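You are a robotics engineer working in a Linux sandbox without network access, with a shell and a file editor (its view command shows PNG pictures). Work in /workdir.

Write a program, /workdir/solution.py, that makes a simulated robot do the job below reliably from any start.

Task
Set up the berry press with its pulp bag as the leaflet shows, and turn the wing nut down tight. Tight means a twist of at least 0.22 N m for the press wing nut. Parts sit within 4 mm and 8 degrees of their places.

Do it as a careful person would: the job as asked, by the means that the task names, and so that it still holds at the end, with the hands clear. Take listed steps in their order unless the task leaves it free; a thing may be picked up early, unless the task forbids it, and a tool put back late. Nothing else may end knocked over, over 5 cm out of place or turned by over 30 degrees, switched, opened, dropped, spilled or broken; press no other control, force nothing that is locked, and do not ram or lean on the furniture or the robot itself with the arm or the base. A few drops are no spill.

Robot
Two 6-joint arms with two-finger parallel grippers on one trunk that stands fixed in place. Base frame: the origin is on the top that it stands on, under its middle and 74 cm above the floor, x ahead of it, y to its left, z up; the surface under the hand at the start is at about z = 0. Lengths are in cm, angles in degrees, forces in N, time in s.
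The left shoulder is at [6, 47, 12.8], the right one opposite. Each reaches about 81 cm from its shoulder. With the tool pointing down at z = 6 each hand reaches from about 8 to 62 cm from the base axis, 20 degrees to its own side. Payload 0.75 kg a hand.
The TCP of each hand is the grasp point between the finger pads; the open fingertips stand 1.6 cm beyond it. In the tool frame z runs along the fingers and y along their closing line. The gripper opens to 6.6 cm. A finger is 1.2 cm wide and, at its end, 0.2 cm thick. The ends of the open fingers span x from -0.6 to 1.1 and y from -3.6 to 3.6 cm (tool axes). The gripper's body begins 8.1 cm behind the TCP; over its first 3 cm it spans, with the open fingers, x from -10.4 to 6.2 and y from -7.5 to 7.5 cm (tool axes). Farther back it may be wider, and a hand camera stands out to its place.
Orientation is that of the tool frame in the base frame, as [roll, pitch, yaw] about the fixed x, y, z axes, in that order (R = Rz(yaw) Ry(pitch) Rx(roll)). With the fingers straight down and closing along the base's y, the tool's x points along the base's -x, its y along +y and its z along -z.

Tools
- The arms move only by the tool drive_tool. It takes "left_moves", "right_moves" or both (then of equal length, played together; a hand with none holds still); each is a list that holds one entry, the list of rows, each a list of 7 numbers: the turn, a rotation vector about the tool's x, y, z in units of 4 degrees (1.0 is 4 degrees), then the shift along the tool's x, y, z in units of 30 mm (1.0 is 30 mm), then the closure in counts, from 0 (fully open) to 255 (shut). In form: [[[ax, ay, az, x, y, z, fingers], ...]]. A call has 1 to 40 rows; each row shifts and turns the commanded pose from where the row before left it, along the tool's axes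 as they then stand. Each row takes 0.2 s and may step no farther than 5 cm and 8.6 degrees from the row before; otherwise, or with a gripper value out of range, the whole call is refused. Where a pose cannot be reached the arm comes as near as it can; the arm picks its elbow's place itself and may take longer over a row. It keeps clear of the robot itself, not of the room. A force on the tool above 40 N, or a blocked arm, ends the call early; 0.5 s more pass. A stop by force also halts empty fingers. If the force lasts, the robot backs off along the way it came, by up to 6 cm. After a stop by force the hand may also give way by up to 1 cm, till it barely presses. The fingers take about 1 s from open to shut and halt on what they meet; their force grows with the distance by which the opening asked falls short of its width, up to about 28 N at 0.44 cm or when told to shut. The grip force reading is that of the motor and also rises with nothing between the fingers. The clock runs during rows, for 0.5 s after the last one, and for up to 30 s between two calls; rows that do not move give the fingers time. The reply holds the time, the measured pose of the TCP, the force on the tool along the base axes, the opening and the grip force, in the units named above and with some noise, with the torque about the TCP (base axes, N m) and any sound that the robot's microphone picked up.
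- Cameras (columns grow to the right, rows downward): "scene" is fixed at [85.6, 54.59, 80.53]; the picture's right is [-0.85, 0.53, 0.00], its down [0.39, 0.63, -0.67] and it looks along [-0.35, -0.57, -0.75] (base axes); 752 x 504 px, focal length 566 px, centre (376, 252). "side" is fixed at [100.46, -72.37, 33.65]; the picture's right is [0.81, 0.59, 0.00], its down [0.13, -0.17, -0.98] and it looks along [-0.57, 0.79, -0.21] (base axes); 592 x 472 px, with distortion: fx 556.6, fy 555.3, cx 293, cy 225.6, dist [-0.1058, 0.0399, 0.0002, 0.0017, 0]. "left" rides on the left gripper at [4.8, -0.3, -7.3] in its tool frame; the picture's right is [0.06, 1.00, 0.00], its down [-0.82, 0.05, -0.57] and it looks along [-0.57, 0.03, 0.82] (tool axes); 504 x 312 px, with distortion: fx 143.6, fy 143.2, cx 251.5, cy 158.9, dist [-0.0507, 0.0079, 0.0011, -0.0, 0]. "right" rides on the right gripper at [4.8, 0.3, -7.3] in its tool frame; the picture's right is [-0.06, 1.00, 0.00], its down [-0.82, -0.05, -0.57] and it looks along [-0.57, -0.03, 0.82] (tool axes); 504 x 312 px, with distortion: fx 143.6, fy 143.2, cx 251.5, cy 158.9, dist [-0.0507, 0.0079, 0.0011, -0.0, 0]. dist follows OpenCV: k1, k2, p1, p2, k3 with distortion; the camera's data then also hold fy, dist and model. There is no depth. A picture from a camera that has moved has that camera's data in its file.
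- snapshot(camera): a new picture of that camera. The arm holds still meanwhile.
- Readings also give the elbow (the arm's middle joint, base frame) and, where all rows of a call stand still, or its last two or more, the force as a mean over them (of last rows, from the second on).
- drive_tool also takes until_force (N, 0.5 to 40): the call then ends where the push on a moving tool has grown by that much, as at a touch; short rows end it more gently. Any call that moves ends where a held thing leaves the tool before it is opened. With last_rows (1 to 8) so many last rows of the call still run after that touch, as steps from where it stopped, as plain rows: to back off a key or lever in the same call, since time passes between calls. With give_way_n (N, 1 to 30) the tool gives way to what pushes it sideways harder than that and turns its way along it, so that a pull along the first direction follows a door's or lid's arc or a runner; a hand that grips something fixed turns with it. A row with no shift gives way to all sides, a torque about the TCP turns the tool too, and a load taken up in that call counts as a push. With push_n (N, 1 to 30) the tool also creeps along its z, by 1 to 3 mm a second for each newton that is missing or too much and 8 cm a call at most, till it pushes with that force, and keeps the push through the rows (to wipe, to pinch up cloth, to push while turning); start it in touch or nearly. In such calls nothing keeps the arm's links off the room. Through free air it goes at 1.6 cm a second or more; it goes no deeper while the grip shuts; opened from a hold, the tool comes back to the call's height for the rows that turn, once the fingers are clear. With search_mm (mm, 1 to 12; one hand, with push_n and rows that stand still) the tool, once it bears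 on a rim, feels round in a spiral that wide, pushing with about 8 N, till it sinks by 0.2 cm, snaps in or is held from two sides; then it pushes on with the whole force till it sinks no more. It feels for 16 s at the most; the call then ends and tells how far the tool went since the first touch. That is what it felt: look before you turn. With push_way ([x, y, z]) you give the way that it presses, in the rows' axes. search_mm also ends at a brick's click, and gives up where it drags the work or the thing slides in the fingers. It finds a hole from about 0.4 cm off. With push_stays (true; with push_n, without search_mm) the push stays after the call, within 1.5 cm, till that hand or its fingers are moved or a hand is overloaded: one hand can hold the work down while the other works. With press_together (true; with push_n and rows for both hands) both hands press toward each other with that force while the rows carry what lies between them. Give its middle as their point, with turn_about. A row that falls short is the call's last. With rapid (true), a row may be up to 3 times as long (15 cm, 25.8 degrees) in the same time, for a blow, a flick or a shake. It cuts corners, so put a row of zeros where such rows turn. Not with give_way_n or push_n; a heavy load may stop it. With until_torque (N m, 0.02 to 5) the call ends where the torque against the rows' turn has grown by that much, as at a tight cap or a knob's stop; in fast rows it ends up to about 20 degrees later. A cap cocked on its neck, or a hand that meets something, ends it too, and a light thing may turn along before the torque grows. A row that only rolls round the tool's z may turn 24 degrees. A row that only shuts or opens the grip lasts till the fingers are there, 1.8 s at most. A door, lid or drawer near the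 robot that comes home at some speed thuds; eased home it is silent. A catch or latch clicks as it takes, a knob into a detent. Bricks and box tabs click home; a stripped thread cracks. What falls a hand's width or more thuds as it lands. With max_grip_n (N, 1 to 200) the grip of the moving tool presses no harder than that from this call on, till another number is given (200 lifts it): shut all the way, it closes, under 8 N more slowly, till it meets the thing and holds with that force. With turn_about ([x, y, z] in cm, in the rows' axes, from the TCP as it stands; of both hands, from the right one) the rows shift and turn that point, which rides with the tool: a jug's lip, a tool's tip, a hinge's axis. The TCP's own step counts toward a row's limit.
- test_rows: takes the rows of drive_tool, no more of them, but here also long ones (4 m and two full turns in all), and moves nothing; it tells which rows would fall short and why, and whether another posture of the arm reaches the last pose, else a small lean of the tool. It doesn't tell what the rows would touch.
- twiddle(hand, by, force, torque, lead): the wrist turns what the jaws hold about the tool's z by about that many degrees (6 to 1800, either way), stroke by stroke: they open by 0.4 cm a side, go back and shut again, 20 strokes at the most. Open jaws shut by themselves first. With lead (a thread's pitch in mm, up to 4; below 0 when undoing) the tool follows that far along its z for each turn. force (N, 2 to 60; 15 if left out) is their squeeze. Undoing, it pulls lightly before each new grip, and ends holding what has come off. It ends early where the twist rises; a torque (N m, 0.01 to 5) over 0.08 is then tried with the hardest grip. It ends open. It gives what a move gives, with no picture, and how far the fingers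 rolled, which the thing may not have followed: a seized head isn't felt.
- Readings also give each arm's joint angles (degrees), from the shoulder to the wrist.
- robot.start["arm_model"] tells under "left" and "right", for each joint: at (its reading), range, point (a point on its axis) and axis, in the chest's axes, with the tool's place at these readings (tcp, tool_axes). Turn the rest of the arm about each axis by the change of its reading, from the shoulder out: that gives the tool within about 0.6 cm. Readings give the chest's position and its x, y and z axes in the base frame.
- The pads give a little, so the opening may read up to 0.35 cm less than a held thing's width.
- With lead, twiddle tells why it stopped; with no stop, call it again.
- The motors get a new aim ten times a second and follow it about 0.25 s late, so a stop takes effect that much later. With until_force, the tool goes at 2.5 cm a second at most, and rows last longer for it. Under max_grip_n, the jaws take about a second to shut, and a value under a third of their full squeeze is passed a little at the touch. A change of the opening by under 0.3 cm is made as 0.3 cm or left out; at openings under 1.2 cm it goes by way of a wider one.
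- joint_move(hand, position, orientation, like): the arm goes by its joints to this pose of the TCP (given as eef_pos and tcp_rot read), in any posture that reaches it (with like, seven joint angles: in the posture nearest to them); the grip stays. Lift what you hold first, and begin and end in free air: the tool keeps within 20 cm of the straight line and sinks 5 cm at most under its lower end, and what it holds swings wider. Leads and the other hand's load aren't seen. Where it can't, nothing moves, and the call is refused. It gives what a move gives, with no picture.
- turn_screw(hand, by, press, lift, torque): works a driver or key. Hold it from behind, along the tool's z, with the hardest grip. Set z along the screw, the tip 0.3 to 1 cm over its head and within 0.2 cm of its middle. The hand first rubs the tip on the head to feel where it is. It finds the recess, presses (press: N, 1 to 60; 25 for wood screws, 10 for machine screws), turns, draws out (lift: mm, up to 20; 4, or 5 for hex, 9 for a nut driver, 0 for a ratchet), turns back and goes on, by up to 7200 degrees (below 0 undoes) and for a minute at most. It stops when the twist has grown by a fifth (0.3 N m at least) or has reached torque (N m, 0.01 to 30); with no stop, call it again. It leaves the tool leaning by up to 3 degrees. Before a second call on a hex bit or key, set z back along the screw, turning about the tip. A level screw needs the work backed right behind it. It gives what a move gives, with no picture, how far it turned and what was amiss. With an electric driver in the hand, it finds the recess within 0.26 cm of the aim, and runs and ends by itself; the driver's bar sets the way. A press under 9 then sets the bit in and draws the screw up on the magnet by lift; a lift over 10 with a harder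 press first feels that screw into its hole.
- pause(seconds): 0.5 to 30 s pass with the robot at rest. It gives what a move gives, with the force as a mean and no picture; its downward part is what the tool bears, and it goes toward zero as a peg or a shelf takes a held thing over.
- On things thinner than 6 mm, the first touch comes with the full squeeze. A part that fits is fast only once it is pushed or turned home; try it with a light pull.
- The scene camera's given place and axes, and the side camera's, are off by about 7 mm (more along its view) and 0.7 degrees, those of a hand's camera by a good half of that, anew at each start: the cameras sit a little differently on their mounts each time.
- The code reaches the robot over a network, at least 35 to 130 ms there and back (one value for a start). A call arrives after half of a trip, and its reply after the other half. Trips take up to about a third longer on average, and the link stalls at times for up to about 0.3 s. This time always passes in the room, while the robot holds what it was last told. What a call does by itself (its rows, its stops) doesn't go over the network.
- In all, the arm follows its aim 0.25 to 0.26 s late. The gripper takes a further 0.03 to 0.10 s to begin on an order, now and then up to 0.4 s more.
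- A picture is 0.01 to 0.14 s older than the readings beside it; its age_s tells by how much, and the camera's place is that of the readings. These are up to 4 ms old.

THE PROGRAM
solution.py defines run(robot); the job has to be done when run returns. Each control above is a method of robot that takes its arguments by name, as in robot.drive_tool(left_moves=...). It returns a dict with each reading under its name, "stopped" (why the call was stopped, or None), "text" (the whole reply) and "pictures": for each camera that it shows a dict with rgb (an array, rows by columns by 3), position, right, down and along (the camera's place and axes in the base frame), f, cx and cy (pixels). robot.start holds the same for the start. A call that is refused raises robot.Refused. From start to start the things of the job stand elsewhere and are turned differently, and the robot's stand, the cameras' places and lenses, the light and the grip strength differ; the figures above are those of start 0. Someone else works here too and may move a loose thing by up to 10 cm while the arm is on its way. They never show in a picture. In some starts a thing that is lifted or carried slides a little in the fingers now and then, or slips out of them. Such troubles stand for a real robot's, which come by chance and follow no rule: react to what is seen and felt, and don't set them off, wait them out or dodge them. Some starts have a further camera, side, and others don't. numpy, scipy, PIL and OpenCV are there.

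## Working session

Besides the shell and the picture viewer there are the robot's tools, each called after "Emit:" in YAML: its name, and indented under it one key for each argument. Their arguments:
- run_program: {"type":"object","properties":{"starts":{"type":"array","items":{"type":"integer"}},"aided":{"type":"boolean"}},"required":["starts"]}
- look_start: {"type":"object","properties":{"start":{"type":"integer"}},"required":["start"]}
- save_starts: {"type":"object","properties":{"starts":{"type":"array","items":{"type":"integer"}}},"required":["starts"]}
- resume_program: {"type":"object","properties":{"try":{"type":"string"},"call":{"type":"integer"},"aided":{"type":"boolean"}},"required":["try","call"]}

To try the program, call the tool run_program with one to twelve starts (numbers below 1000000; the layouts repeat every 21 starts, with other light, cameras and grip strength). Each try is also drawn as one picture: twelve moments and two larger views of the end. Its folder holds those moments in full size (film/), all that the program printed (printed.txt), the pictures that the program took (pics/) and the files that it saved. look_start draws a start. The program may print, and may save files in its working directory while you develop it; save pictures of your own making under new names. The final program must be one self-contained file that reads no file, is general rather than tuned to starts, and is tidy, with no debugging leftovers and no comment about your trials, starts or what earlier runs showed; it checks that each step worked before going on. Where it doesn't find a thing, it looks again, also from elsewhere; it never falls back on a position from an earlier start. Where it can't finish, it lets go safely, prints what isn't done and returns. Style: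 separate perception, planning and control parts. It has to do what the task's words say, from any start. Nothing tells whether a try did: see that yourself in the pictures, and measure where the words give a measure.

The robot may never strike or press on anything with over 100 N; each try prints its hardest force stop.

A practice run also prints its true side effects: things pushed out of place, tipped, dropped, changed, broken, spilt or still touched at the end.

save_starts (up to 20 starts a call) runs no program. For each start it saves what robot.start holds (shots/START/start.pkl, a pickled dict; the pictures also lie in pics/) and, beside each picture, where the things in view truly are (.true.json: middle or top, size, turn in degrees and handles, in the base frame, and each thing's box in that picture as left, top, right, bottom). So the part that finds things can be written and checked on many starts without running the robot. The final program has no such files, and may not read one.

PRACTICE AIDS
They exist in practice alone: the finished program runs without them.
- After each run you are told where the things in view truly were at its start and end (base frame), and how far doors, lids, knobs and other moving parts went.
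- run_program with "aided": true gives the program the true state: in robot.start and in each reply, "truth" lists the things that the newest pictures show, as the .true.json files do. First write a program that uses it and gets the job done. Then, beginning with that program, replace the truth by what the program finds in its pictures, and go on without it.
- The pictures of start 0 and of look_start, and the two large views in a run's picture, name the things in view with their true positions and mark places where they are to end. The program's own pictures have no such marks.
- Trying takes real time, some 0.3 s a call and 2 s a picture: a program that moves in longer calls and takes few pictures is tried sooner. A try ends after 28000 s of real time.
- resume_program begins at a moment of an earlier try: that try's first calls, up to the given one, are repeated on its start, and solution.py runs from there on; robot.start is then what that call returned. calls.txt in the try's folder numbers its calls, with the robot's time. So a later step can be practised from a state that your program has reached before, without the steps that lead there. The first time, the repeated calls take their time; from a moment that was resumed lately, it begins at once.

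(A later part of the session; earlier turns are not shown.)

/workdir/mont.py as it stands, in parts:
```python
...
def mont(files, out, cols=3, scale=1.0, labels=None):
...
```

```bash
cd /workdir && cat src/b2_search.py src/b3_world.py
```

```text
# =============================================================================
# Perception: finding things that may be anywhere on the table
# =============================================================================

CELL = 0.5
TABLE_GRID = np.stack(np.meshgrid(np.arange(-10, 95, CELL), np.arange(-65, 65, CELL), [0.0], indexing="ij"), -1)[:, :, 0]


def from_above(view, image, height):
    """An image of the view, laid out on the table's grid at some height."""
    pixels = view.pixels(TABLE_GRID + height * UP)
    return look_up(image, pixels) * view.inside(pixels).astype(np.float32)


def unexplained(view, bodies):
    """An image that is 0 where these bodies are and 1 elsewhere."""
    mask = np.ones(view.rgb.shape[:2], np.uint8)
    for body in bodies:
        points = apply(body.T, body.mesh.points)
        ahead = (points - view.T[:3, 3]) @ view.T[:3, 2] > 0.5
        pixels = np.clip(view.pixels(points), -9999, 9999).round().astype(np.int32)
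        for face in body.mesh.faces[ahead[body.mesh.faces].all(1)]:
            cv2.fillConvexPoly(mask, pixels[face], 0)
    return mask.astype(np.float32)


def guess_board(view):
    """The board's pose: a rectangle with its own colour inside the edge and wood outside."""
    mat, wood = (from_above(view, likeness(view.tints, stuff, 1.3), BOARD_TOP) for stuff in (MAT, PINE))
    offsets = np.stack(np.meshgrid(*[np.arange(-46, 46.1, CELL)] * 2, indexing="ij"), -1)
    guesses = []
    for yaw in range(0, 180, 2):
        beyond = (np.abs(offsets @ rot("z", yaw)[:2, :2]) - BOARD.mesh.half[:2] + 0.5).max(-1)
        kernel = (-np.sign(beyond) * (np.abs(beyond) < 2)).astype(np.float32)
        score = cv2.filter2D(mat - wood, -1, kernel, borderType=cv2.BORDER_CONSTANT)
        guesses.append((score.max(), *TABLE_GRID.reshape(-1, 3)[score.argmax(), :2], BOARD_TOP, yaw))
    return flat_pose(*max(guesses)[1:])


def guess_leaflet(view, board):
    """The pose of the leaflet, which faces away from the robot: paper inside its face's edges and none outside."""
    paper = cv2.GaussianBlur(likeness(view.tints, PAPER) * np.exp(np.minimum(view.tints[..., 0], 0))
                             - likeness(view.tints, MAT), (0, 0), 2)
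    corners = LEAFLET.mesh.points[[0, 3, 5, 2]]
    sides = np.roll(corners, -1, 0) - corners
    edge = (corners + np.linspace(0.04, 0.96, 10)[:, None, None] * sides).reshape(-1, 3)
    inwards = np.tile(unit(np.roll(sides, -1, 0)), (10, 1))
    spots = apply(board, [(x, y, 0) for x in range(-16, 17) for y in range(-5, 32)])
    guesses = []
    for yaw in yaw_of(board) + np.arange(-30, 31, 3):
        inner, outer = (view.pixels(spots[:, None] + (edge + way * inwards) @ rot("z", yaw).T) for way in (1.3, -1.3))
        score = ((look_up(paper, inner) - look_up(paper, outer)) * view.inside(outer)).sum(1)
        guesses.append((score.max(), *spots[score.argmax()], yaw))
    return flat_pose(*max(guesses)[1:])


def past_edge(board, points):
    """How far points lie outside the board (negative on it), and the way out."""
    local = apply(inv(board), points)[..., :2]
    beyond = np.abs(local) - BOARD.mesh.half[:2]
    return beyond.max(-1), (np.sign(local) * (beyond == beyond.max(-1, keepdims=True))) @ board[:3, :2].T


def guess_table(view, board):
    """The cells of the grid that are on the table top and not far from the board."""
    beyond = past_edge(board, TABLE_GRID)[0]
    top = (cv2.blur(from_above(view, likeness(view.tints, TABLE, 2), 0), (3, 3)) > 0.5) | (beyond < 1)
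    labels = cv2.connectedComponents(cv2.morphologyEx(top.astype(np.uint8), cv2.MORPH_OPEN, np.ones((5, 5))))[1]
    hull = cv2.convexHull(np.argwhere(labels.T == labels.flat[beyond.argmin()]).astype(np.int32))
    beside = apply(inv(board), TABLE_GRID)[..., 1] > -BOARD.mesh.half[1]
    return ((cv2.fillConvexPoly(np.zeros(top.shape, np.uint8), hull, 1) > 0) | beside) & (beyond < 22)


def at_rest(mesh, T, board):
    """The pose in which a thing comes to lie: on the board, on the table or tipped over the board's edge."""
    centre = apply(T, mesh.centre)
    beyond, way_out = past_edge(board, centre)
    if mesh is BASE.mesh:
        return shifted(T, (BOARD_TOP * (beyond < 0) - T[2, 3]) * UP)
    poses = []
    for tip in range(0, 31, 2) if 0 < beyond < mesh.radius else [0]:
        tipped = pose(centre, exp_rot(np.radians(tip) * np.cross(UP, way_out))) @ shifted(T, -centre)
        points = apply(tipped, np.vstack([mesh.points, mesh.skin]))
        poses.append(shifted(tipped, (BOARD_TOP * (past_edge(board, points)[0] < 0) - points[:, 2]).max() * UP))
    return min(poses, key=lambda T: apply(T, mesh.centre)[2])


def peaks(score, apart, count):
    """The table cells with the highest scores, some way apart."""
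    score, found = score.copy(), []
    while len(found) < count and score.max() > 0.03:
        found.append(TABLE_GRID.reshape(-1, 3)[score.argmax()])
        score[np.linalg.norm(TABLE_GRID - found[-1], axis=-1) < apart] = 0
    return found


def template(view, mesh, T):
    """Pixels on a mesh with their shares of it, and pixels just outside it."""
    points = apply(T, mesh.skin)
    shares = (unit(view.T[:3, 3] - points) * (mesh.normals[mesh.skin_faces] @ T[:3, :3].T)).sum(1)
    hull = cv2.convexHull(view.pixels(apply(T, mesh.points)).astype(np.float32))[:, 0]
    sides = np.roll(hull, -1, 0) - hull
    total = np.r_[0, np.cumsum(np.linalg.norm(sides, axis=1))]
    marks = (np.arange(48) + 0.5) / 48 * total[-1]
    k = np.searchsorted(total, marks) - 1
    around = hull[k] + (marks - total[k])[:, None] * unit(sides[k])
    return view.pixels(points[shares > 0]), shares[shares > 0], around + unit(sides[k])[:, ::-1] * [2.5, -2.5]


def guess_poses(view, kind, others, board, table, count):
    """The likeliest poses of a part by colour: its own inside its outline, and not around it."""
    mesh, free = kind.mesh, unexplained(view, others)
    colour = np.max([likeness(view.tints, stuff) for stuff in set(mesh.stuff) - {STEEL}], 0)
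    layers = cv2.merge([colour * (1 - 0.8 * likeness(view.tints, TABLE)) * free, free])
    height = BOARD_TOP + np.median(mesh.skin[:, 2])
    plan, size = from_above(view, layers[..., 0], height) * table, np.sort(mesh.half)[:2].mean() / CELL
    plan = cv2.GaussianBlur(plan, (0, 0), 0.7 * size) - 0.7 * cv2.GaussianBlur(plan, (0, 0), 2 * size)
    steps = np.linspace(-1, 1, 13) * (0.5 + 0.45 * mesh.radius)
    shifts = np.array([(x, y, 0) for x in steps for y in steps])
    guesses = []
    for spot in peaks(plan, 0.6 * mesh.radius, 2 * count):
        for rest in kind.rests:
            tries = []
            for yaw in range(0, (kind.period or 1) if rest is SAME else 360, 12):
                axes = rot("z", yaw + yaw_of(board)) @ rest[:3, :3]
                T = at_rest(mesh, pose(spot - axes @ mesh.centre, axes), board)
                inside, shares, around = template(view, mesh, T)
                middle = apply(T, mesh.centre)
                slide = (view.pixels(middle + shifts) - view.pixels(middle))[:, None]
                on, off = shares @ look_up(layers, inside + slide) / shares.sum(), look_up(layers, around + slide).mean(1)
                score = on[:, 0] / (0.4 + 0.6 * on[:, 1]) - 0.7 * off[:, 0]
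                tries.append((score.max(), shifted(T, shifts[score.argmax()])))
            scores = np.array([score for score, _ in tries])
            guesses += itertools.compress(tries, (scores >= np.roll(scores, 1)) & (scores >= np.roll(scores, -1)))
    chosen = []
    for score, T in sorted(guesses, key=lambda guess: -guess[0]):
        if score > 0.1 and len(chosen) < count and all(np.greater(gap_between(T, C), (1.2, 20)).any() for C in chosen):
            chosen.append(T)
    return chosen


# =============================================================================
# Perception: what is believed about the arms, the cameras and the things
# =============================================================================

COARSE, MEDIUM, FINE = (8, 5, 3, 2, 1.2, 0.8), (4, 2.5, 1.4, 0.8), (2, 1.3, 0.8)
SEEN = 0.4


class Hand:
    """Where an arm truly is: its joint readings, with learned errors of its joints, tool and camera."""

    DRIFT = spread(0.07, 0.15)

    def __init__(self, side, start, belief):
        self.side, self.belief = side, belief
        self.linkage = Linkage(np.round(np.add(start["chest position"], start["arm_model"][side]["point"][1]), 1))
        self.errors = [belief.add(SAME, spread(0.04, 0.08 + 0.9 * np.eye(3)[axis])) for axis in (2, 1, 1, 0, 1)]
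        self.errors.append(belief.add(SAME, spread(0.25, (0.8, 0.8, 2.0))))
        self.drift = belief.add(SAME, self.DRIFT)
        self.read = self.read_pose(start)
        self.mount = belief.add(inv(self.read) @ camera_pose(start["pictures"][side]), spread(0.33, 0.4))
        self.take(start)

    def read_pose(self, reply):
        axes = Rotation.from_euler("xyz", reply[self.side + "_tcp_rot"], degrees=True).as_matrix()
        return pose(reply[self.side + "_eef_pos"], axes)

    def take(self, reply):
        travel = np.dot(gap_between(self.read, self.read_pose(reply)), (1, 0.3))
        self.belief.fade(self.drift, self.DRIFT, np.exp(-(travel + min(3 * travel, 1)) / 15))
        self.read, self.width = self.read_pose(reply), reply[self.side + "_gripper_width"]
        self.q = self.linkage.inverse(self.read)

    def chain(self, q=None):
        links = self.linkage.links(self.q if q is None else q)
        return [link for pair in zip(links, self.errors) for link in pair] + [self.drift]

    def tool(self, q=None):
        return pose_of(self.chain(q))

    def joints_for(self, T):
        """The joint readings at which the tool truly is at T."""
        q = self.linkage.inverse(T)
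        for _ in range(3):
            q = self.linkage.inverse(T @ inv(self.tool(q)) @ self.linkage.forward(q))
        return q

    def bodies(self, trace_fingers=False):
        chain = self.chain()
        bodies = [Body(UPPER_ARM, [pose_of(chain[:4])], False), Body(FOREARM, [pose_of(chain[:6])], False),
                  Body(PALM, [pose_of(chain)], False)]
        for side, (wedge, knuckle) in FINGERS.items():
            finger = chain + [pose((0, side * self.width / 2, 0))]
            bodies += [Body(wedge, finger, trace_fingers, self), Body(knuckle, finger, False)]
        return bodies


class Thing:
    """A thing of the job. Its place is in the base frame, or in the tool's frame while a hand holds it."""

    def __init__(self, kind, belief):
        self.kind, self.mesh = kind, kind.mesh
        self.place = belief.add(SAME, spread())
        self.holder, self.known = None, False

    def chain(self):
        return (self.holder.chain() if self.holder else []) + [self.place]

    @property
    def T(self):
        return pose_of(self.chain())


def matches_of(outlines, least=14):
    """For each owner that shows enough of itself: the share of its edges that the pictures bear out."""
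    support = {}
    for outline in outlines:
        support.setdefault(outline.body.owner, []).extend(outline.support())
    return {owner: np.mean(values) for owner, values in support.items() if len(values) >= least}


class World:
    def __init__(self, robot):
        self.robot, self.belief = robot, Belief()
        self.hands = {side: Hand(side, robot.start, self.belief) for side in ("left", "right")}
        self.stands = {name: self.belief.add(camera_pose(picture), spread(0.9, 0.8))
                       for name, picture in robot.start["pictures"].items() if name not in self.hands}
        self.things = [Thing(kind, self.belief) for kind in
                       (BOARD, BASE, LEAFLET, BAG, GRATE, DRUM, NUT, RING, PLATE, PLATE, BLOCK, BLOCK, YOKE)]
        self.board, self.base, self.leaflet = self.things[:3]
        self.balance, self.table = {}, None

    def all(self, kind):
        return [thing for thing in self.things if thing.kind is kind]

    def take(self, reply):
        for hand in self.hands.values():
            hand.take(reply)

    def view(self, camera):
        """A new picture, its colours set against the board's."""
        hand = self.hands.get(camera)
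        picture = self.robot.snapshot(camera=camera)["pictures"][camera]
        view = View(picture, hand.chain() + [hand.mount] if hand else [self.stands[camera]])
        points = TABLE_GRID[::4, ::4].reshape(-1, 3) + BOARD_TOP * UP
        if self.board.known:
            points = points[past_edge(self.board.T, points)[0] < -1.5]
            points = points[~hidden(view.T[:3, 3], points, self.bodies(()))]
        else:
            points = points[(np.abs(points[:, :2] - (45, 0)) < (15, 30)).all(1)]
        tint = view.commonest_tint(points)
        if tint is not None:
            self.balance.setdefault(camera, []).append(tint)
        tints = self.balance.get(camera, [np.array([np.percentile(view.tints[..., 0], 80), 0, 0])])
        view.tints -= np.r_[tints[-1][0], np.median(tints, 0)[1:]].astype(np.float32)
        return view

    def bodies(self, traced):
        """Everything known as bodies, of which those of the given things and hands are traced."""
        bodies = [Body(thing.mesh, thing.chain(), thing in traced, thing) for thing in self.things if thing.known]
        return bodies + [body for hand in self.hands.values() for body in hand.bodies(hand in traced)]

    def match(self, views, traced, blurs):
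        return matches_of(fit(self.belief, views, self.bodies(traced), blurs))

    def update(self, views, blurs=FINE, traced=None):
        """Learn from pictures, leaving out things that aren't where they should be. Returns the matches."""
        traced = self.things if traced is None else traced
        before = self.belief.saved()
        matches = self.match(views, traced, blurs)
        doubted = [owner for owner, match in matches.items() if match < SEEN - 0.1]
        if doubted:
            self.belief.restore(before)
            matches.update(self.match(views, [owner for owner in traced if owner not in doubted], blurs))
        return matches

    def look(self, *cameras, blurs=FINE):
        return self.update([self.view(camera) for camera in cameras], blurs)

    def put(self, thing, T, covariance, holder=None):
        thing.holder, thing.known = holder, True
        self.belief.reset(thing.place, T, covariance)

    def put_on_table(self, thing, T, shift, yaw):
        on_edge = -1 < past_edge(self.board.T, apply(T, thing.mesh.centre))[0] < thing.mesh.radius
        height, tilt = (0.3, 6.0) if on_edge or tilt_of(T) > 45 else (0.02, 0.2)
        self.put(thing, T, spread((shift, shift, height), (tilt, tilt, yaw if thing.kind.period or tilt > 1 else 0)))

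    def choose(self, thing, views, setups, blurs):
        """Fit a thing after each of some setups of the belief, and keep the one that matches best."""
        before, results = self.belief.saved(), []
        for setup in setups:
            setup()
            outlines = fit(self.belief, views, self.bodies([thing]), blurs)
            results.append((matches_of(outlines).get(thing, 0) - 0.06 * (tilt_of(thing.T) > 45), self.belief.saved()))
            self.belief.restore(before)
        match, state = max(results, key=lambda result: result[0], default=(0, before))
        self.belief.restore(state if match >= SEEN else before)
        return match

    def find_board(self, view):
        """Find the board, and the leaflet that hides a good part of it."""
        before, board = self.belief.saved(), guess_board(view)
        self.put(self.board, board, spread((2, 2, 0), (0, 0, 2)))
        self.put(self.leaflet, guess_leaflet(view, board), spread((2, 2, 0), (0, 0, 4)))
        if self.match([view], [self.board], COARSE).get(self.board, 0) < SEEN - 0.1:
            self.belief.restore(before)
            self.board.known = self.leaflet.known = False
        self.table = guess_table(view, self.board.T)
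        return self.board.known

    def find(self, thing, view):
        """Search a whole picture for a thing that lies on the table."""
        thing.holder, thing.known = None, False
        others = [body for body in self.bodies(()) if body.owner is not self.board]
        if thing is self.leaflet:
            guesses = [guess_leaflet(view, self.board.T)]
        else:
            guesses = guess_poses(view, thing.kind, others, self.board.T, self.table, 6)
        setups = [lambda T=T: self.put_on_table(thing, T, 0.2 * thing.mesh.radius, 12) for T in guesses]
        self.last = self.choose(thing, [view], setups, MEDIUM)
        thing.known = self.last >= SEEN
        return thing.known
```

```bash
cd /workdir && cat dev.py ed.py t1.py logger.py xlib.py mont.py
```

```text
import json,glob,pickle,os,time,sys
from mont import mont
for f in sorted(glob.glob('/workdir/src/*.py')): exec(compile(open(f).read(),f,'exec'))
np.set_printoptions(precision=2,suppress=True,linewidth=190,legacy='1.25')
NAMES={'berry press base':'base','drain grate':'grate','berry pulp bag':'bag','slatted press drum':'drum','half-round press plate':'plate','press block':'block','press yoke':'yoke','thrust ring':'ring','press wing nut':'nut','leaflet':'leaflet','project board':'board'}
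def draw(view,bodies,scale=3,crop=None,col=(0,255,0),gain=1):
    im=cv2.resize(cv2.convertScaleAbs(view.rgb[:,:,::-1],alpha=gain),None,fx=scale,fy=scale,interpolation=cv2.INTER_CUBIC)
    for b in bodies:
        if not b.traced: continue
        o=Outline(view,b,bodies,spacing=max(1,5/scale),most=2000)
        for p in np.round((o.pixels+0.5)*scale-0.5).astype(int): im[p[1]:p[1]+1+(scale>2),p[0]:p[0]+1+(scale>2)]=col
    if crop is not None:
        x,y,w,h=[int(v*scale) for v in crop]; x=max(0,min(x,im.shape[1]-w)); y=max(0,min(y,im.shape[0]-h)); im=im[y:y+h,x:x+w]
    return im
def around(view,p,w,h=None):
    p=view.pixels(np.asarray(p,float)); h=h or w; return (p[0]-w/2,p[1]-h/2,w,h)
def loadlog(run): return pickle.load(open(sorted(glob.glob(f'/workdir/runs/{run}/log.pkl') or glob.glob(f'/workdir/runs/{run}*/log.pkl'))[0],'rb'))
def pic(p):
    p=dict(p); p['rgb']=cv2.imdecode(p['rgb'],cv2.IMREAD_COLOR); return p
class Still:
    def __init__(s,n): s.start=pickle.load(open(f'shots/{n}/start.pkl','rb')); s.truth=json.load(open(f'shots/{n}/pics/000_scene.true.json'))['things']
    def snapshot(s,camera): return s.start
def error(thing,truth):
    c=apply(thing.T,thing.mesh.centre); ts=[t for t in truth if NAMES[t['name']]==thing.kind.name]
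    if not ts: return None
    t=min(ts,key=lambda t:np.linalg.norm(c-t['centre'])); d=c-t['centre']
    if thing.kind is BASE: d[2]=thing.T[2,3]-.9
    return np.r_[d,wrap(yaw_of(thing.T)-t['yaw'],thing.kind.period) if thing.kind.period else 0,tilt_of(thing.T)-t['tilt']]
import glob,re
def _find(t):
    fs=[f for f in sorted(glob.glob('/workdir/src/*.py')) if t in open(f).read()]
    assert len(fs)==1,(len(fs),t)
    return fs[0]
def sub(a,b,n=1):
    f=_find(a); s=open(f).read(); assert n==0 or s.count(a)==n,(s.count(a),a); open(f,'w').write(s.replace(a,b))
def fn(head,text):
    """replace the def/class that starts with head (with its indentation) by text"""
    f=_find('\n'+head); s=open(f).read(); assert s.count('\n'+head)==1,head
    i=s.index('\n'+head)+1; ind=len(head)-len(head.lstrip()); lines=s[i:].split('\n'); k=1
    while k<len(lines) and (not lines[k].strip() or len(lines[k])-len(lines[k].lstrip())>ind): k+=1
    while not lines[k-1].strip(): k-=1
    text=text.strip('\n'); rest='\n'.join(lines[k:])
    open(f,'w').write(s[:i]+(text+'\n'+rest if text else rest.lstrip('\n')))
def before(head,text):
    f=_find('\n'+head); s=open(f).read(); assert s.count('\n'+head)==1,head
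    i=s.index('\n'+head)+1; open(f,'w').write(s[:i]+text.strip('\n')+('\n\n' if head[0]==' ' else '\n\n\n')+s[i:])
from dev import *
cam=sys.argv[1]; ims=[]
for n in eval(sys.argv[2]):
    r=Still(n); w=World(r); t0=time.time(); v=w.view(cam)
    if not w.find_board(v): print(n,'no board'); continue
    v=w.view(cam); s=''; e0=error(w.board,r.truth)
    for t in w.things[1:]:
        ok=w.find(t,v); e=error(t,r.truth); s+=f' {t.kind.name[:3]} {w.last:.2f}'
        if not ok: s+='(MISS)'
        elif e is not None and (np.abs(e)>[2.5,2.5,1,8,20]).any(): s+=f'(WRONG {np.round(e).astype(int)})'
    print(n,f'{time.time()-t0:.1f}s',np.round(e0[[0,1,3]],1),s,flush=True)
    ims.append(draw(v,w.bodies(w.things),2,around(v,w.base.T[:3,3],480,380)))
mont(ims[:4],'tmp/a.png',2)

class Logged:
    """Development only: records every call and reply."""
    def __init__(s,robot):
        s._r=robot; s.start=robot.start; s.Refused=robot.Refused; s._log=[]; s._add('start',{},robot.start)
    def _add(s,name,k,r):
        import cv2
        d={a:b for a,b in r.items() if a!='pictures'}
        d['pictures']={c:{a:(b if a!='rgb' else cv2.imencode('.png',b)[1]) for a,b in p.items()} for c,p in r.get('pictures',{}).items()}
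        s._log.append((name,k,d))
    def note(s,tag,**k): s._log.append(('note',tag,k))
    def __getattr__(s,name):
        def call(**k):
            r=getattr(s._r,name)(**k); s._add(name,k,r); return r
        return call
    def save(s):
        import pickle
        pickle.dump(s._log,open('log.pkl','wb'))
_run=run
def run(robot):
    robot=Logged(robot)
    try: _run(robot)
    finally: robot.save()
import numpy as np, pickle, time
from scipy.spatial.transform import Rotation as Rot
VERB=False
def rpy(a): return Rot.from_euler('xyz',a,degrees=True).as_matrix()
def Rz(d): return Rot.from_euler('z',d,degrees=True).as_matrix()
def Ry(d): return Rot.from_euler('y',d,degrees=True).as_matrix()
def Rx(d): return Rot.from_euler('x',d,degrees=True).as_matrix()
DOWN=np.diag([-1.,1,-1])
def down(yaw=0,pitch=0): return Rz(yaw)@Ry(pitch)@DOWN
class Arm:
    def __init__(s,robot,side):
        s.r=robot; s.side=side; s.last=robot.start
        s.p,s.R=s.meas(); s.g=0
    def meas(s): return np.array(s.last[s.side+'_eef_pos'],float),rpy(s.last[s.side+'_tcp_rot'])
    def rows(s,p,R,g=None,step=3.0,ang=8.0,hold=0):
        g=s.g if g is None else g
        rv=Rot.from_matrix(s.R.T@R).as_rotvec()
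        n=int(max(1,np.ceil(np.linalg.norm(p-s.p)/step),np.ceil(np.degrees(np.linalg.norm(rv))/ang)))
        d=(p-s.p)/n; Rc=s.R.copy(); out=[]
        for i in range(n):
            out.append(list(np.degrees(rv)/n/4)+list(Rc.T@d/3)+[g])
            Rc=Rc@Rot.from_rotvec(rv/n).as_matrix()
        out+= [[0]*6+[g]]*hold
        s.p=np.array(p,float); s.R=R.copy(); s.g=g
        return [[float(v) for v in r] for r in out]
    def go(s,p,R=None,g=None,step=3.0,hold=0,**k):
        R=s.R if R is None else R
        rows=s.rows(np.array(p,float),R,g,step,hold=hold)
        for i in range(0,len(rows),40):
            s.last=s.r.drive_tool(**{s.side+'_moves':[rows[i:i+40]]},**k)
        mp,mR=s.meas()
        if VERB: print(s.side,'t',s.last['time_s'],'cmd',np.round(s.p,2),'err',np.round(mp-s.p,2),'rerr',np.round(np.degrees(Rot.from_matrix(mR@s.R.T).as_rotvec()),1),'F',s.last[s.side+'_force'],'M',s.last[s.side+'_moment'],'w',s.last[s.side+'_gripper_width'],'q',s.last[s.side+'_joint angles'],s.last['stopped'],list(s.last.get('pictures',{})))
        return s.last
L1=np.hypot(30,6); A1=np.degrees(np.arctan2(6,30)); L2=30.0; L3=20.0
SH={'left':np.array([6,47,12.8]),'right':np.array([6,-47,12.8])}
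SG={'left':-1,'right':1}
T0=np.array([[0,0,1.],[0,1,0],[-1,0,0]])  # tool axes in the wrist frame (x along the forearm)
def fk(side,q):
    q1,q2,q4,q5,q6,q7=q; s=SG[side]
    R1=Rz(s*q1); e=SH[side]+R1@Ry(q2)@np.array([6,0,30.]); Rf=R1@Ry(q2+q4-90); w=e+Rf@np.array([L2,0,0])
    R=Rf@Rx(s*q5)@Ry(q6)@Rx(s*q7)@T0
    return w+L3*R[:,2],R
def ik(side,p,R):
    s=SG[side]; w=np.asarray(p)-L3*R[:,2]-SH[side]
    r=np.hypot(w[0],w[1]); d=np.linalg.norm(w)
    if d>L1+L2-0.01: return None
    az=np.degrees(np.arctan2(w[1],w[0]))
    bend=np.degrees(np.arccos(np.clip((d*d-L1*L1-L2*L2)/(2*L1*L2),-1,1)))
    el=np.degrees(np.arctan2(w[2],r)+np.arctan2(L2*np.sin(np.radians(bend)),L1+L2*np.cos(np.radians(bend))))
    q2=90-A1-el; q4=bend+A1
    M=(Rz(az)@Ry(q2+q4-90)).T@R@T0.T
    a,b,c=Rot.from_matrix(M).as_euler('XYX',degrees=True)
    return np.array([s*az,q2,q4,s*a,b,s*c])
def lean(az,th,roll=0): return Rz(az)@Ry(-th)@DOWN@Rz(roll)
def jrows(a,p,R,g=None,hold=0):
    """rows along a joint-space line"""
    q0=ik(a.side,a.p,a.R); q1=ik(a.side,np.array(p,float),R)
    if q1 is None or q0 is None: print('UNREACH',p); return None
    if abs(q1[5])>174 or q1[4]>125 or abs(q1[3])>174: print('LIMIT',q1); return None
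    n=1
    while True:
        P=[fk(a.side,q0+(q1-q0)*k/n) for k in range(n+1)]
        if all(np.linalg.norm(P[i+1][0]-P[i][0])<3 and np.degrees(Rot.from_matrix(P[i][1].T@P[i+1][1]).magnitude())<7.9 for i in range(n)): break
        n+=1
    rows=[]
    for pp,RR in P[1:]: rows+=a.rows(pp,RR,g)
    return rows+[[0.]*6+[a.g]]*hold
def jgo(a,p,R,g=None,hold=0,**k):
    rows=jrows(a,p,R,g,hold)
    if rows is None: return False
    for i in range(0,len(rows),40): a.last=a.r.drive_tool(**{a.side+'_moves':[rows[i:i+40]]},**k)
    mp,mR=a.meas()
    if VERB: print(a.side,'t',a.last['time_s'],'cmd',np.round(a.p,2),'err',np.round(mp-a.p,2),'dq',np.round(np.delete(a.last[a.side+'_joint angles'],2)-ik(a.side,a.p,a.R),1),'F',a.last[a.side+'_force'],a.last['stopped'])
    return True
def snapcmd(a):
    a.p=np.round(a.p); a.p[2]=25; a.R=DOWN.copy()
def view(a,t,az,th,d=5,roll=0,up=16):
    R=lean(az,th,roll); p=np.array(t,float)-d*R[:,2]
    if ik(a.side,p,R) is None: print('skip',t,az,th); return
    jgo(a,[a.p[0],a.p[1],max(up,a.p[2])],a.R)
    if jgo(a,[p[0],p[1],max(up,p[2])],R) and jgo(a,p+[0,0,.7],R): a.r.snapshot(camera=a.side)
def sync(a,p,R):
    a.last=a.r.joint_move(hand=a.side,position=[float(v) for v in p],orientation=[float(v) for v in Rot.from_matrix(R).as_euler('xyz',degrees=True)])
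    a.p=np.array(p,float); a.R=R.copy(); return a.last
def qm(a): return np.delete(a.last[a.side+'_joint angles'],2)
import sys, cv2, numpy as np
def mont(files, out, cols=3, scale=1.0, labels=None):
    ims=[cv2.imread(f) if isinstance(f,str) else f for f in files]
    ims=[cv2.resize(i,None,fx=scale,fy=scale,interpolation=cv2.INTER_CUBIC if scale>1 else cv2.INTER_AREA) for i in ims]
    h=max(i.shape[0] for i in ims); w=max(i.shape[1] for i in ims)
    rows=(len(ims)+cols-1)//cols
    M=np.zeros((rows*h,cols*w,3),np.uint8)
    for k,i in enumerate(ims):
        r,c=divmod(k,cols); M[r*h:r*h+i.shape[0],c*w:c*w+i.shape[1]]=i
        if labels: cv2.putText(M,str(labels[k]),(c*w+4,r*h+18),0,0.6,(0,255,255),2)
    cv2.imwrite(out,M)
```

View /workdir/start0/pics/000_scene.png

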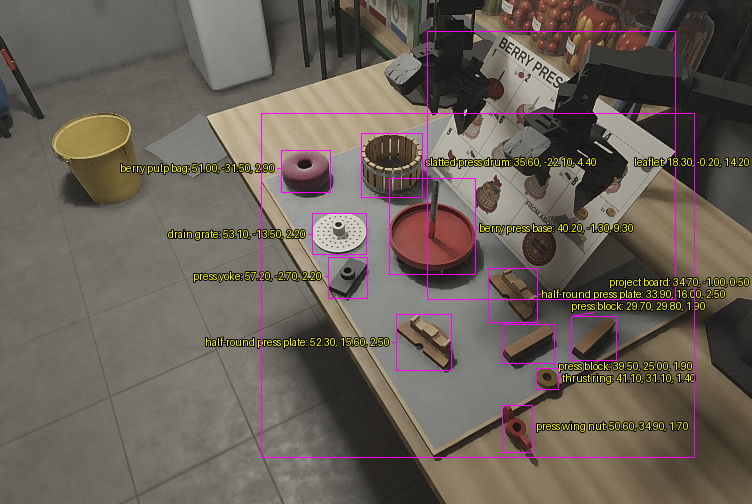

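View /workdir/start0/pics/000_side.png

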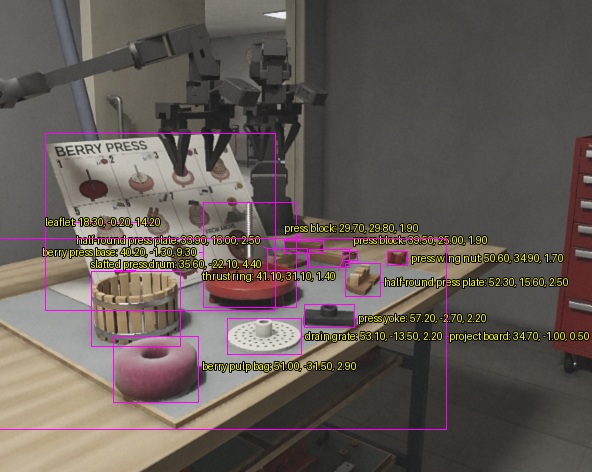

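```bash
cd /workdir && cat shots/0/pics/000_scene.true.json | python -c "
import json,sys
d=json.load(sys.stdin)
print({k:v for k,v in d.items() if k!='things'})
for t in d['things']: print(t)
"; ls runs/008_start0 runs/008_start0/* | head -70; ls old old/src; cat solution.py | tail -50
```

```text
{'time_s': 0.0}
{'name': 'berry press base', 'centre': [40.2, -1.3, 9.3], 'size': [15.8, 15.8, 16.8], 'yaw': 87.0, 'tilt': 0, 'foot_top_z': [0.9, 17.7], 'box': [389, 178, 475, 274]}
{'name': 'drain grate', 'centre': [53.1, -13.5, 2.2], 'size': [10.5, 10.5, 2.6], 'yaw': 87.0, 'tilt': 0, 'foot_top_z': [0.9, 3.5], 'box': [312, 213, 366, 254]}
{'name': 'berry pulp bag', 'centre': [51.0, -31.5, 2.9], 'size': [10.0, 10.0, 4.0], 'yaw': 25.0, 'tilt': 0, 'foot_top_z': [0.9, 4.9], 'box': [281, 150, 330, 192]}
{'name': 'slatted press drum', 'centre': [35.6, -22.1, 4.4], 'size': [12.4, 12.4, 7.0], 'yaw': 87.0, 'tilt': 0, 'foot_top_z': [0.9, 7.9], 'box': [361, 133, 422, 197]}
{'name': 'half-round press plate', 'centre': [33.9, 16.0, 2.5], 'size': [10.4, 5.1, 3.2], 'yaw': 87.0, 'tilt': 0, 'foot_top_z': [0.9, 4.1], 'box': [488, 268, 537, 322]}
{'name': 'press block', 'centre': [39.5, 25.0, 1.9], 'size': [1.8, 9.0, 2.0], 'yaw': 89.0, 'tilt': 0, 'foot_top_z': [0.9, 2.9], 'box': [502, 324, 554, 363]}
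{'name': 'half-round press plate', 'centre': [52.3, 15.6, 2.5], 'size': [10.4, 5.1, 3.2], 'yaw': 103.0, 'tilt': 0, 'foot_top_z': [0.9, 4.1], 'box': [396, 314, 451, 370]}
{'name': 'press block', 'centre': [29.7, 29.8, 1.9], 'size': [1.8, 9.0, 2.0], 'yaw': -81.0, 'tilt': 0, 'foot_top_z': [0.9, 2.9], 'box': [571, 316, 616, 360]}
{'name': 'press yoke', 'centre': [57.2, -2.7, 2.2], 'size': [7.6, 3.6, 2.5], 'yaw': 30.0, 'tilt': 0, 'foot_top_z': [0.9, 3.4], 'box': [328, 257, 367, 298]}
{'name': 'thrust ring', 'centre': [41.1, 31.1, 1.4], 'size': [3.2, 3.2, 1.0], 'yaw': -81.0, 'tilt': 0, 'foot_top_z': [0.9, 1.9], 'box': [536, 368, 558, 389]}
{'name': 'press wing nut', 'centre': [50.6, 34.9, 1.7], 'size': [6.6, 2.6, 2.8], 'yaw': -98.0, 'tilt': 10, 'foot_top_z': [-0.3, 3.6], 'box': [502, 405, 532, 452]}
{'name': 'leaflet', 'centre': [18.3, -0.2, 14.2], 'size': [42.0, 19.3, 26.5], 'yaw': 87.0, 'tilt': 0, 'foot_top_z': [0.9, 27.4], 'box': [427, 31, 675, 299]}
{'name': 'project board', 'centre': [34.7, -1.0, 0.5], 'size': [68.0, 53.0, 0.9], 'yaw': 87.0, 'tilt': 0, 'foot_top_z': [0.0, 0.9], 'box': [261, 113, 694, 457]}
runs/008_start0/calls.txt
runs/008_start0/film.png
runs/008_start0/log.pkl
runs/008_start0/printed.txt
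runs/008_start0/solution.py

runs/008_start0:
calls.txt
film
film.png
log.pkl
pics
printed.txt
solution.py

runs/008_start0/film:
00_0s.png
01_11s.png
02_29s.png
03_40s.png
04_51s.png
05_68s.png
06_80s.png
07_99s.png
08_112s.png
09_125s.png
10_148s.png
11_158s.png

runs/008_start0/pics:
000_left.json
000_left.png
000_right.json
000_right.png
000_scene.json
000_scene.png
000_side.json
000_side.png
005_left.json
005_left.png
007_left.json
007_left.png
009_left.json
009_left.png
012_left.json
012_left.png
014_left.json
014_left.png
017_right.json
017_right.png
020_right.json
020_right.png
022_right.json
022_right.png
024_right.json
024_right.png
027_right.json
027_right.png
033_left.json
033_left.png
037_left.json
037_left.png
043_left.json
043_left.png
048_left.json
048_left.png
053_left.json
053_left.png
058_left.json
058_left.png
old:
dev.py
ex1.py
ex2.py
ex3.py
ex4.py
src
t1.py
t10.py
t11.py
t12.py
t2.py
t3.py
t4.py
t5.py
t6.py
t7.py
t8.py
t9.py

old/src:
a_geometry.py
a_kit.py
b_vision.py
    for g in (0,64,128,192,0):
        L.go(L.p,g=g,hold=3); robot.note('fingers',side='left',g=g); robot.snapshot(camera='left')
    jgo(R,[42,-24,24],down(30))
    for g in (0,64,128,192,0):
        R.go(R.p,g=g,hold=3); robot.note('fingers',side='right',g=g); robot.snapshot(camera='right')
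    jgo(L,[36,20,25],down(-60))
    jgo(L,[36,20,22],down(-180))
    for p in ([32,11,9],[31,6,15.5]):
        jgo(L,[p[0],p[1],20],down(-180)); jgo(L,p,down(-180)); robot.snapshot(camera='left')
    jgo(L,[36,20,22],down(-180))
    for az,th,d in [(-90,0,4),(0,0,4),(13,35,4),(-77,35,6),(-167,20,4)]: view(L,[52.3,15.6,3.5],az,th,d)
    for az,th,d in [(-8,0,4),(-8,35,4),(-8,60,3),(-98,30,5),(-50,50,3)]: view(L,[50.6,34.9,3],az,th,d)
    for az,th,d in [(-8,0,3.5),(-40,35,5)]: view(L,[41.1,31.1,2],az,th,d)
    jgo(L,[40,30,22],lean(-40,30))
    view(L,[40.2,-1.3,6],-54,40,14,up=20)
    view(L,[40.2,-1.3,7],-74,60,10,up=20)
    view(L,[40.2,-1.3,17],-54,50,6,up=20)
    view(L,[40.2,-1.3,16],-54,80,3,up=20)
    jgo(L,[40,30,22],lean(-40,30))
    for az,th,d in [(30,0,4),(30,40,6),(30,60,8)]: view(R,[51,-31.5,5],az,th,d)
    for az,th,d in [(40,10,5),(40,40,6)]: view(R,[53.1,-13.5,3],az,th,d)
    for az,th,d in [(30,30,5),(100,45,5)]: view(R,[57.2,-2.7,3],az,th,d)
    for az,th,d in [(40,0,6),(40,35,10)]: view(R,[35.6,-22.1,8],az,th,d,up=18)
    jgo(R,[40,-25,24],lean(40,30))
    view(R,[40.2,-1.3,6],54,40,14,up=20)
    view(R,[40.2,-1.3,17],54,50,6,up=20)
    robot.snapshot(camera='side')

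class Logged:
    """Development only: records every call and reply."""
    def __init__(s,robot):
        s._r=robot; s.start=robot.start; s.Refused=robot.Refused; s._log=[]; s._add('start',{},robot.start)
    def _add(s,name,k,r):
        import cv2
        d={a:b for a,b in r.items() if a!='pictures'}
        d['pictures']={c:{a:(b if a!='rgb' else cv2.imencode('.png',b)[1]) for a,b in p.items()} for c,p in r.get('pictures',{}).items()}
        s._log.append((name,k,d))
    def note(s,tag,**k): s._log.append(('note',tag,k))
    def __getattr__(s,name):
        def call(**k):
            r=getattr(s._r,name)(**k); s._add(name,k,r); return r
        return call
    def save(s):
        import pickle
        pickle.dump(s._log,open('log.pkl','wb'))
_run=run
def run(robot):
    robot=Logged(robot)
    try: _run(robot)
    finally: robot.save()
```

```bash
cd /workdir && ls runs/008_start0/pics/*.png | tr '\n' ' ' | sed 's#runs/008_start0/pics/##g'; python -c "
from mont import mont
import glob
fs=sorted(glob.glob('runs/008_start0/pics/*.png'))[4:]
sel=[fs[i] for i in (0,3,10,14,18,24,26,27,29,32,36,37)]
mont(sel,'tmp/a.png',3,1.0,[f[-13:] for f in sel])
"
```

```text
000_left.png 000_right.png 000_scene.png 000_side.png 005_left.png 007_left.png 009_left.png 012_left.png 014_left.png 017_right.png 020_right.png 022_right.png 024_right.png 027_right.png 033_left.png 037_left.png 043_left.png 048_left.png 053_left.png 058_left.png 063_left.png 067_left.png 072_left.png 078_left.png 083_left.png 088_left.png 092_left.png 098_left.png 103_left.png 107_left.png 115_right.png 119_right.png 124_right.png 129_right.png 133_right.png 138_right.png 142_right.png 147_right.png 152_right.png 157_right.png 158_side.png Traceback (most recent call last):
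  File "<string>", line 5, in <module>
    sel=[fs[i] for i in (0,3,10,14,18,24,26,27,29,32,36,37)]
         ~~^^^
IndexError: list index out of range
```

View /workdir/tmp/a.png

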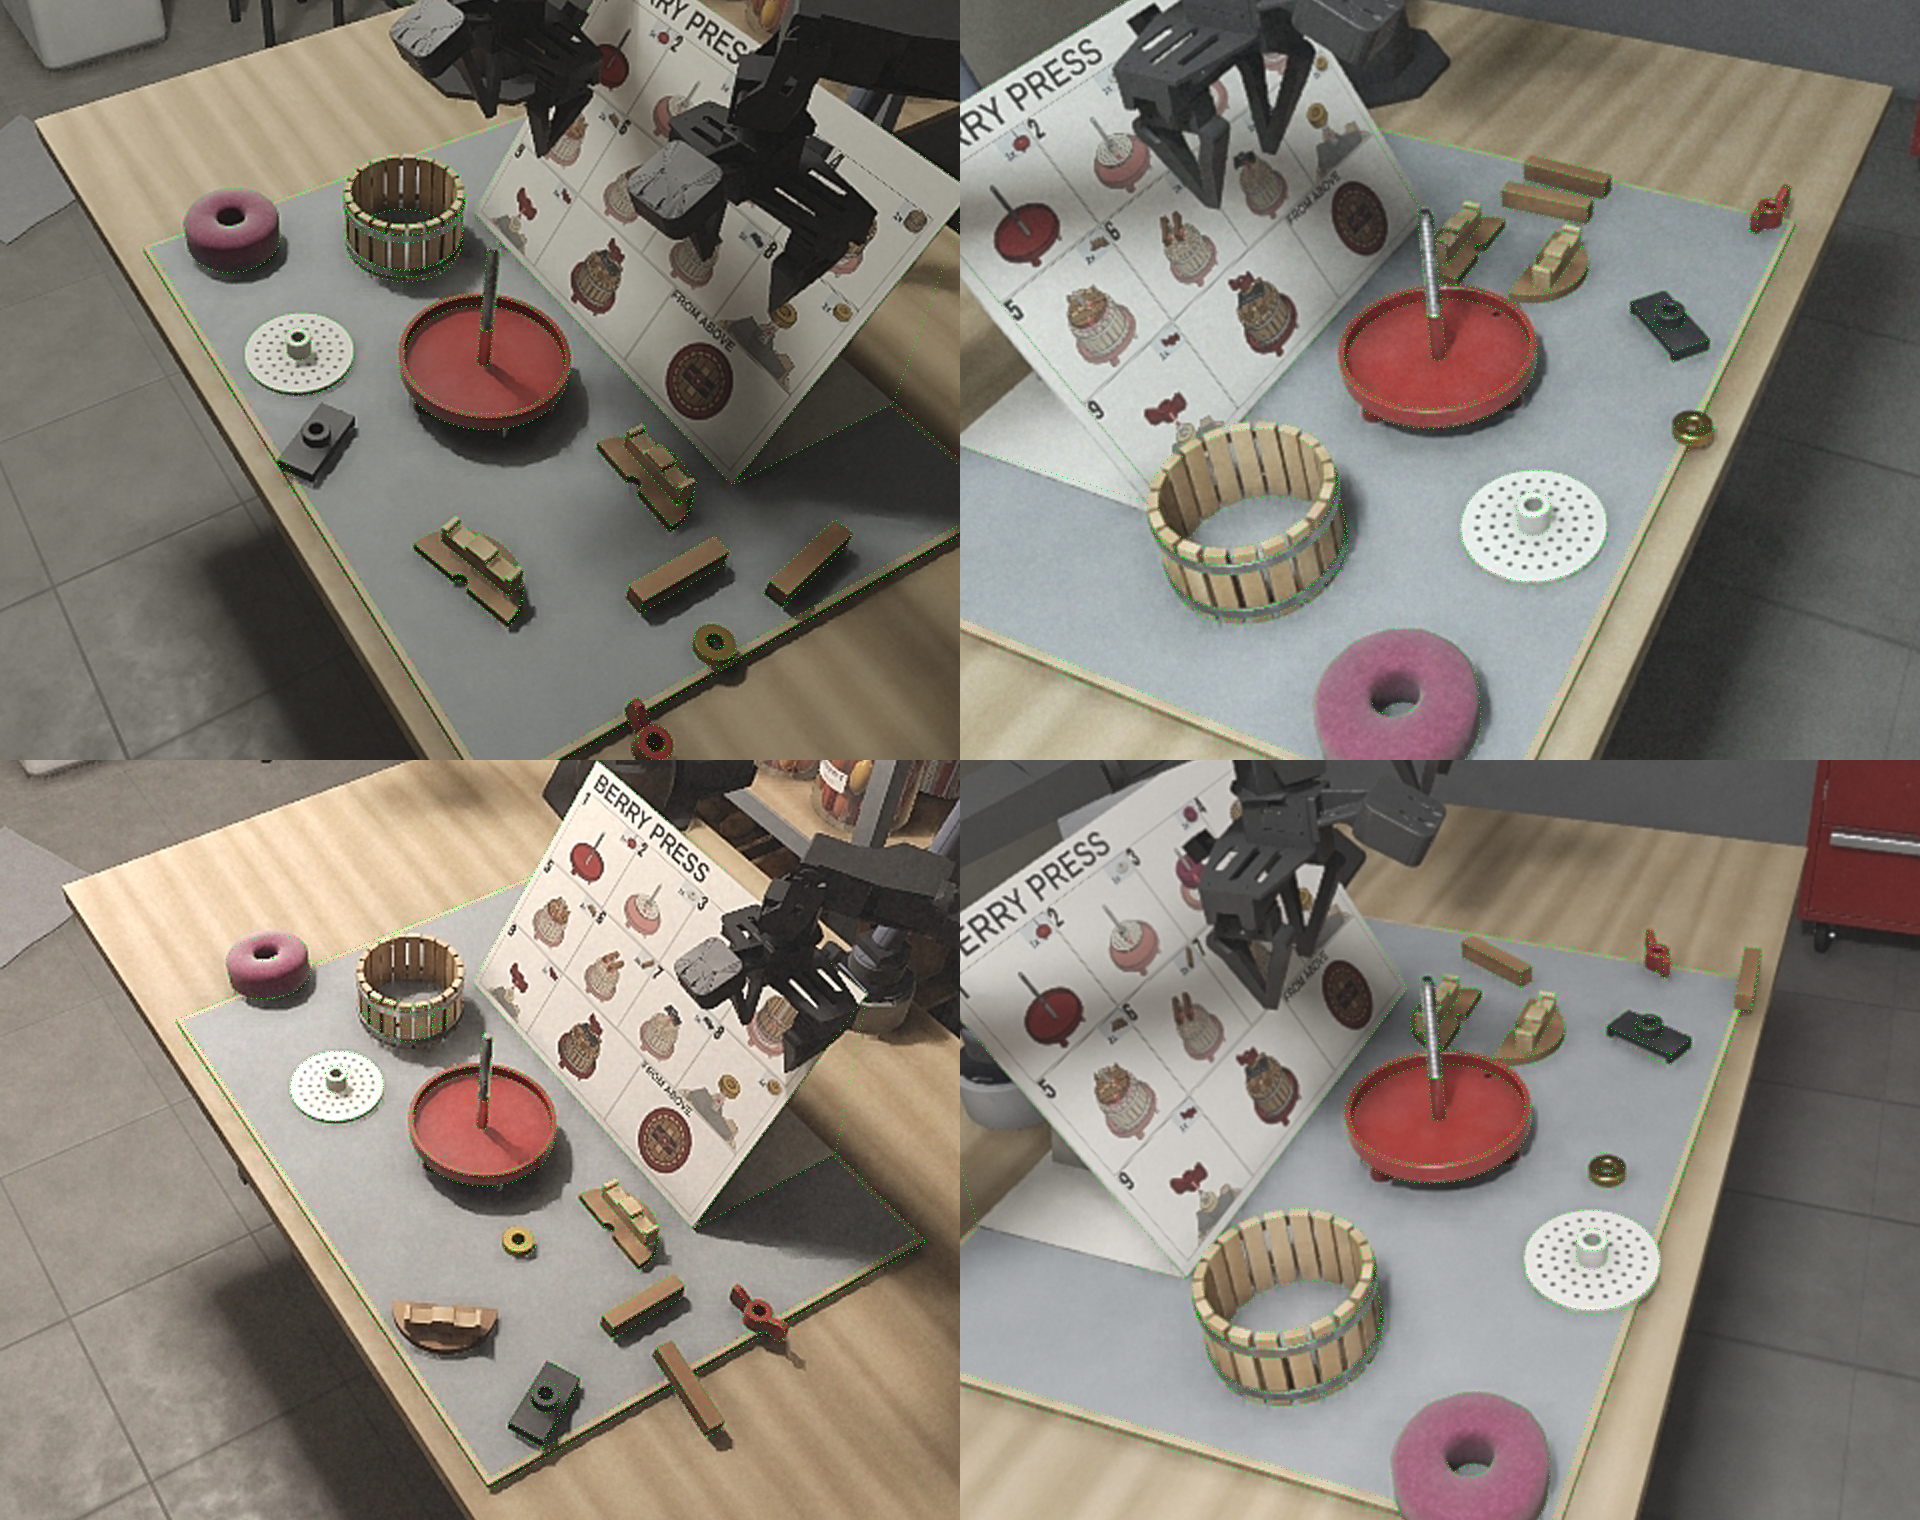

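```bash
cd /workdir && python -c "
from mont import mont
sel=['runs/008_start0/pics/'+n+'.png' for n in '005_left 012_left 053_left 078_left 092_left 107_left 119_right 129_right 157_right'.split()]
mont(sel,'tmp/a.png',3,1.0,[f[-13:] for f in sel])
"
```

```text
(no output)
```

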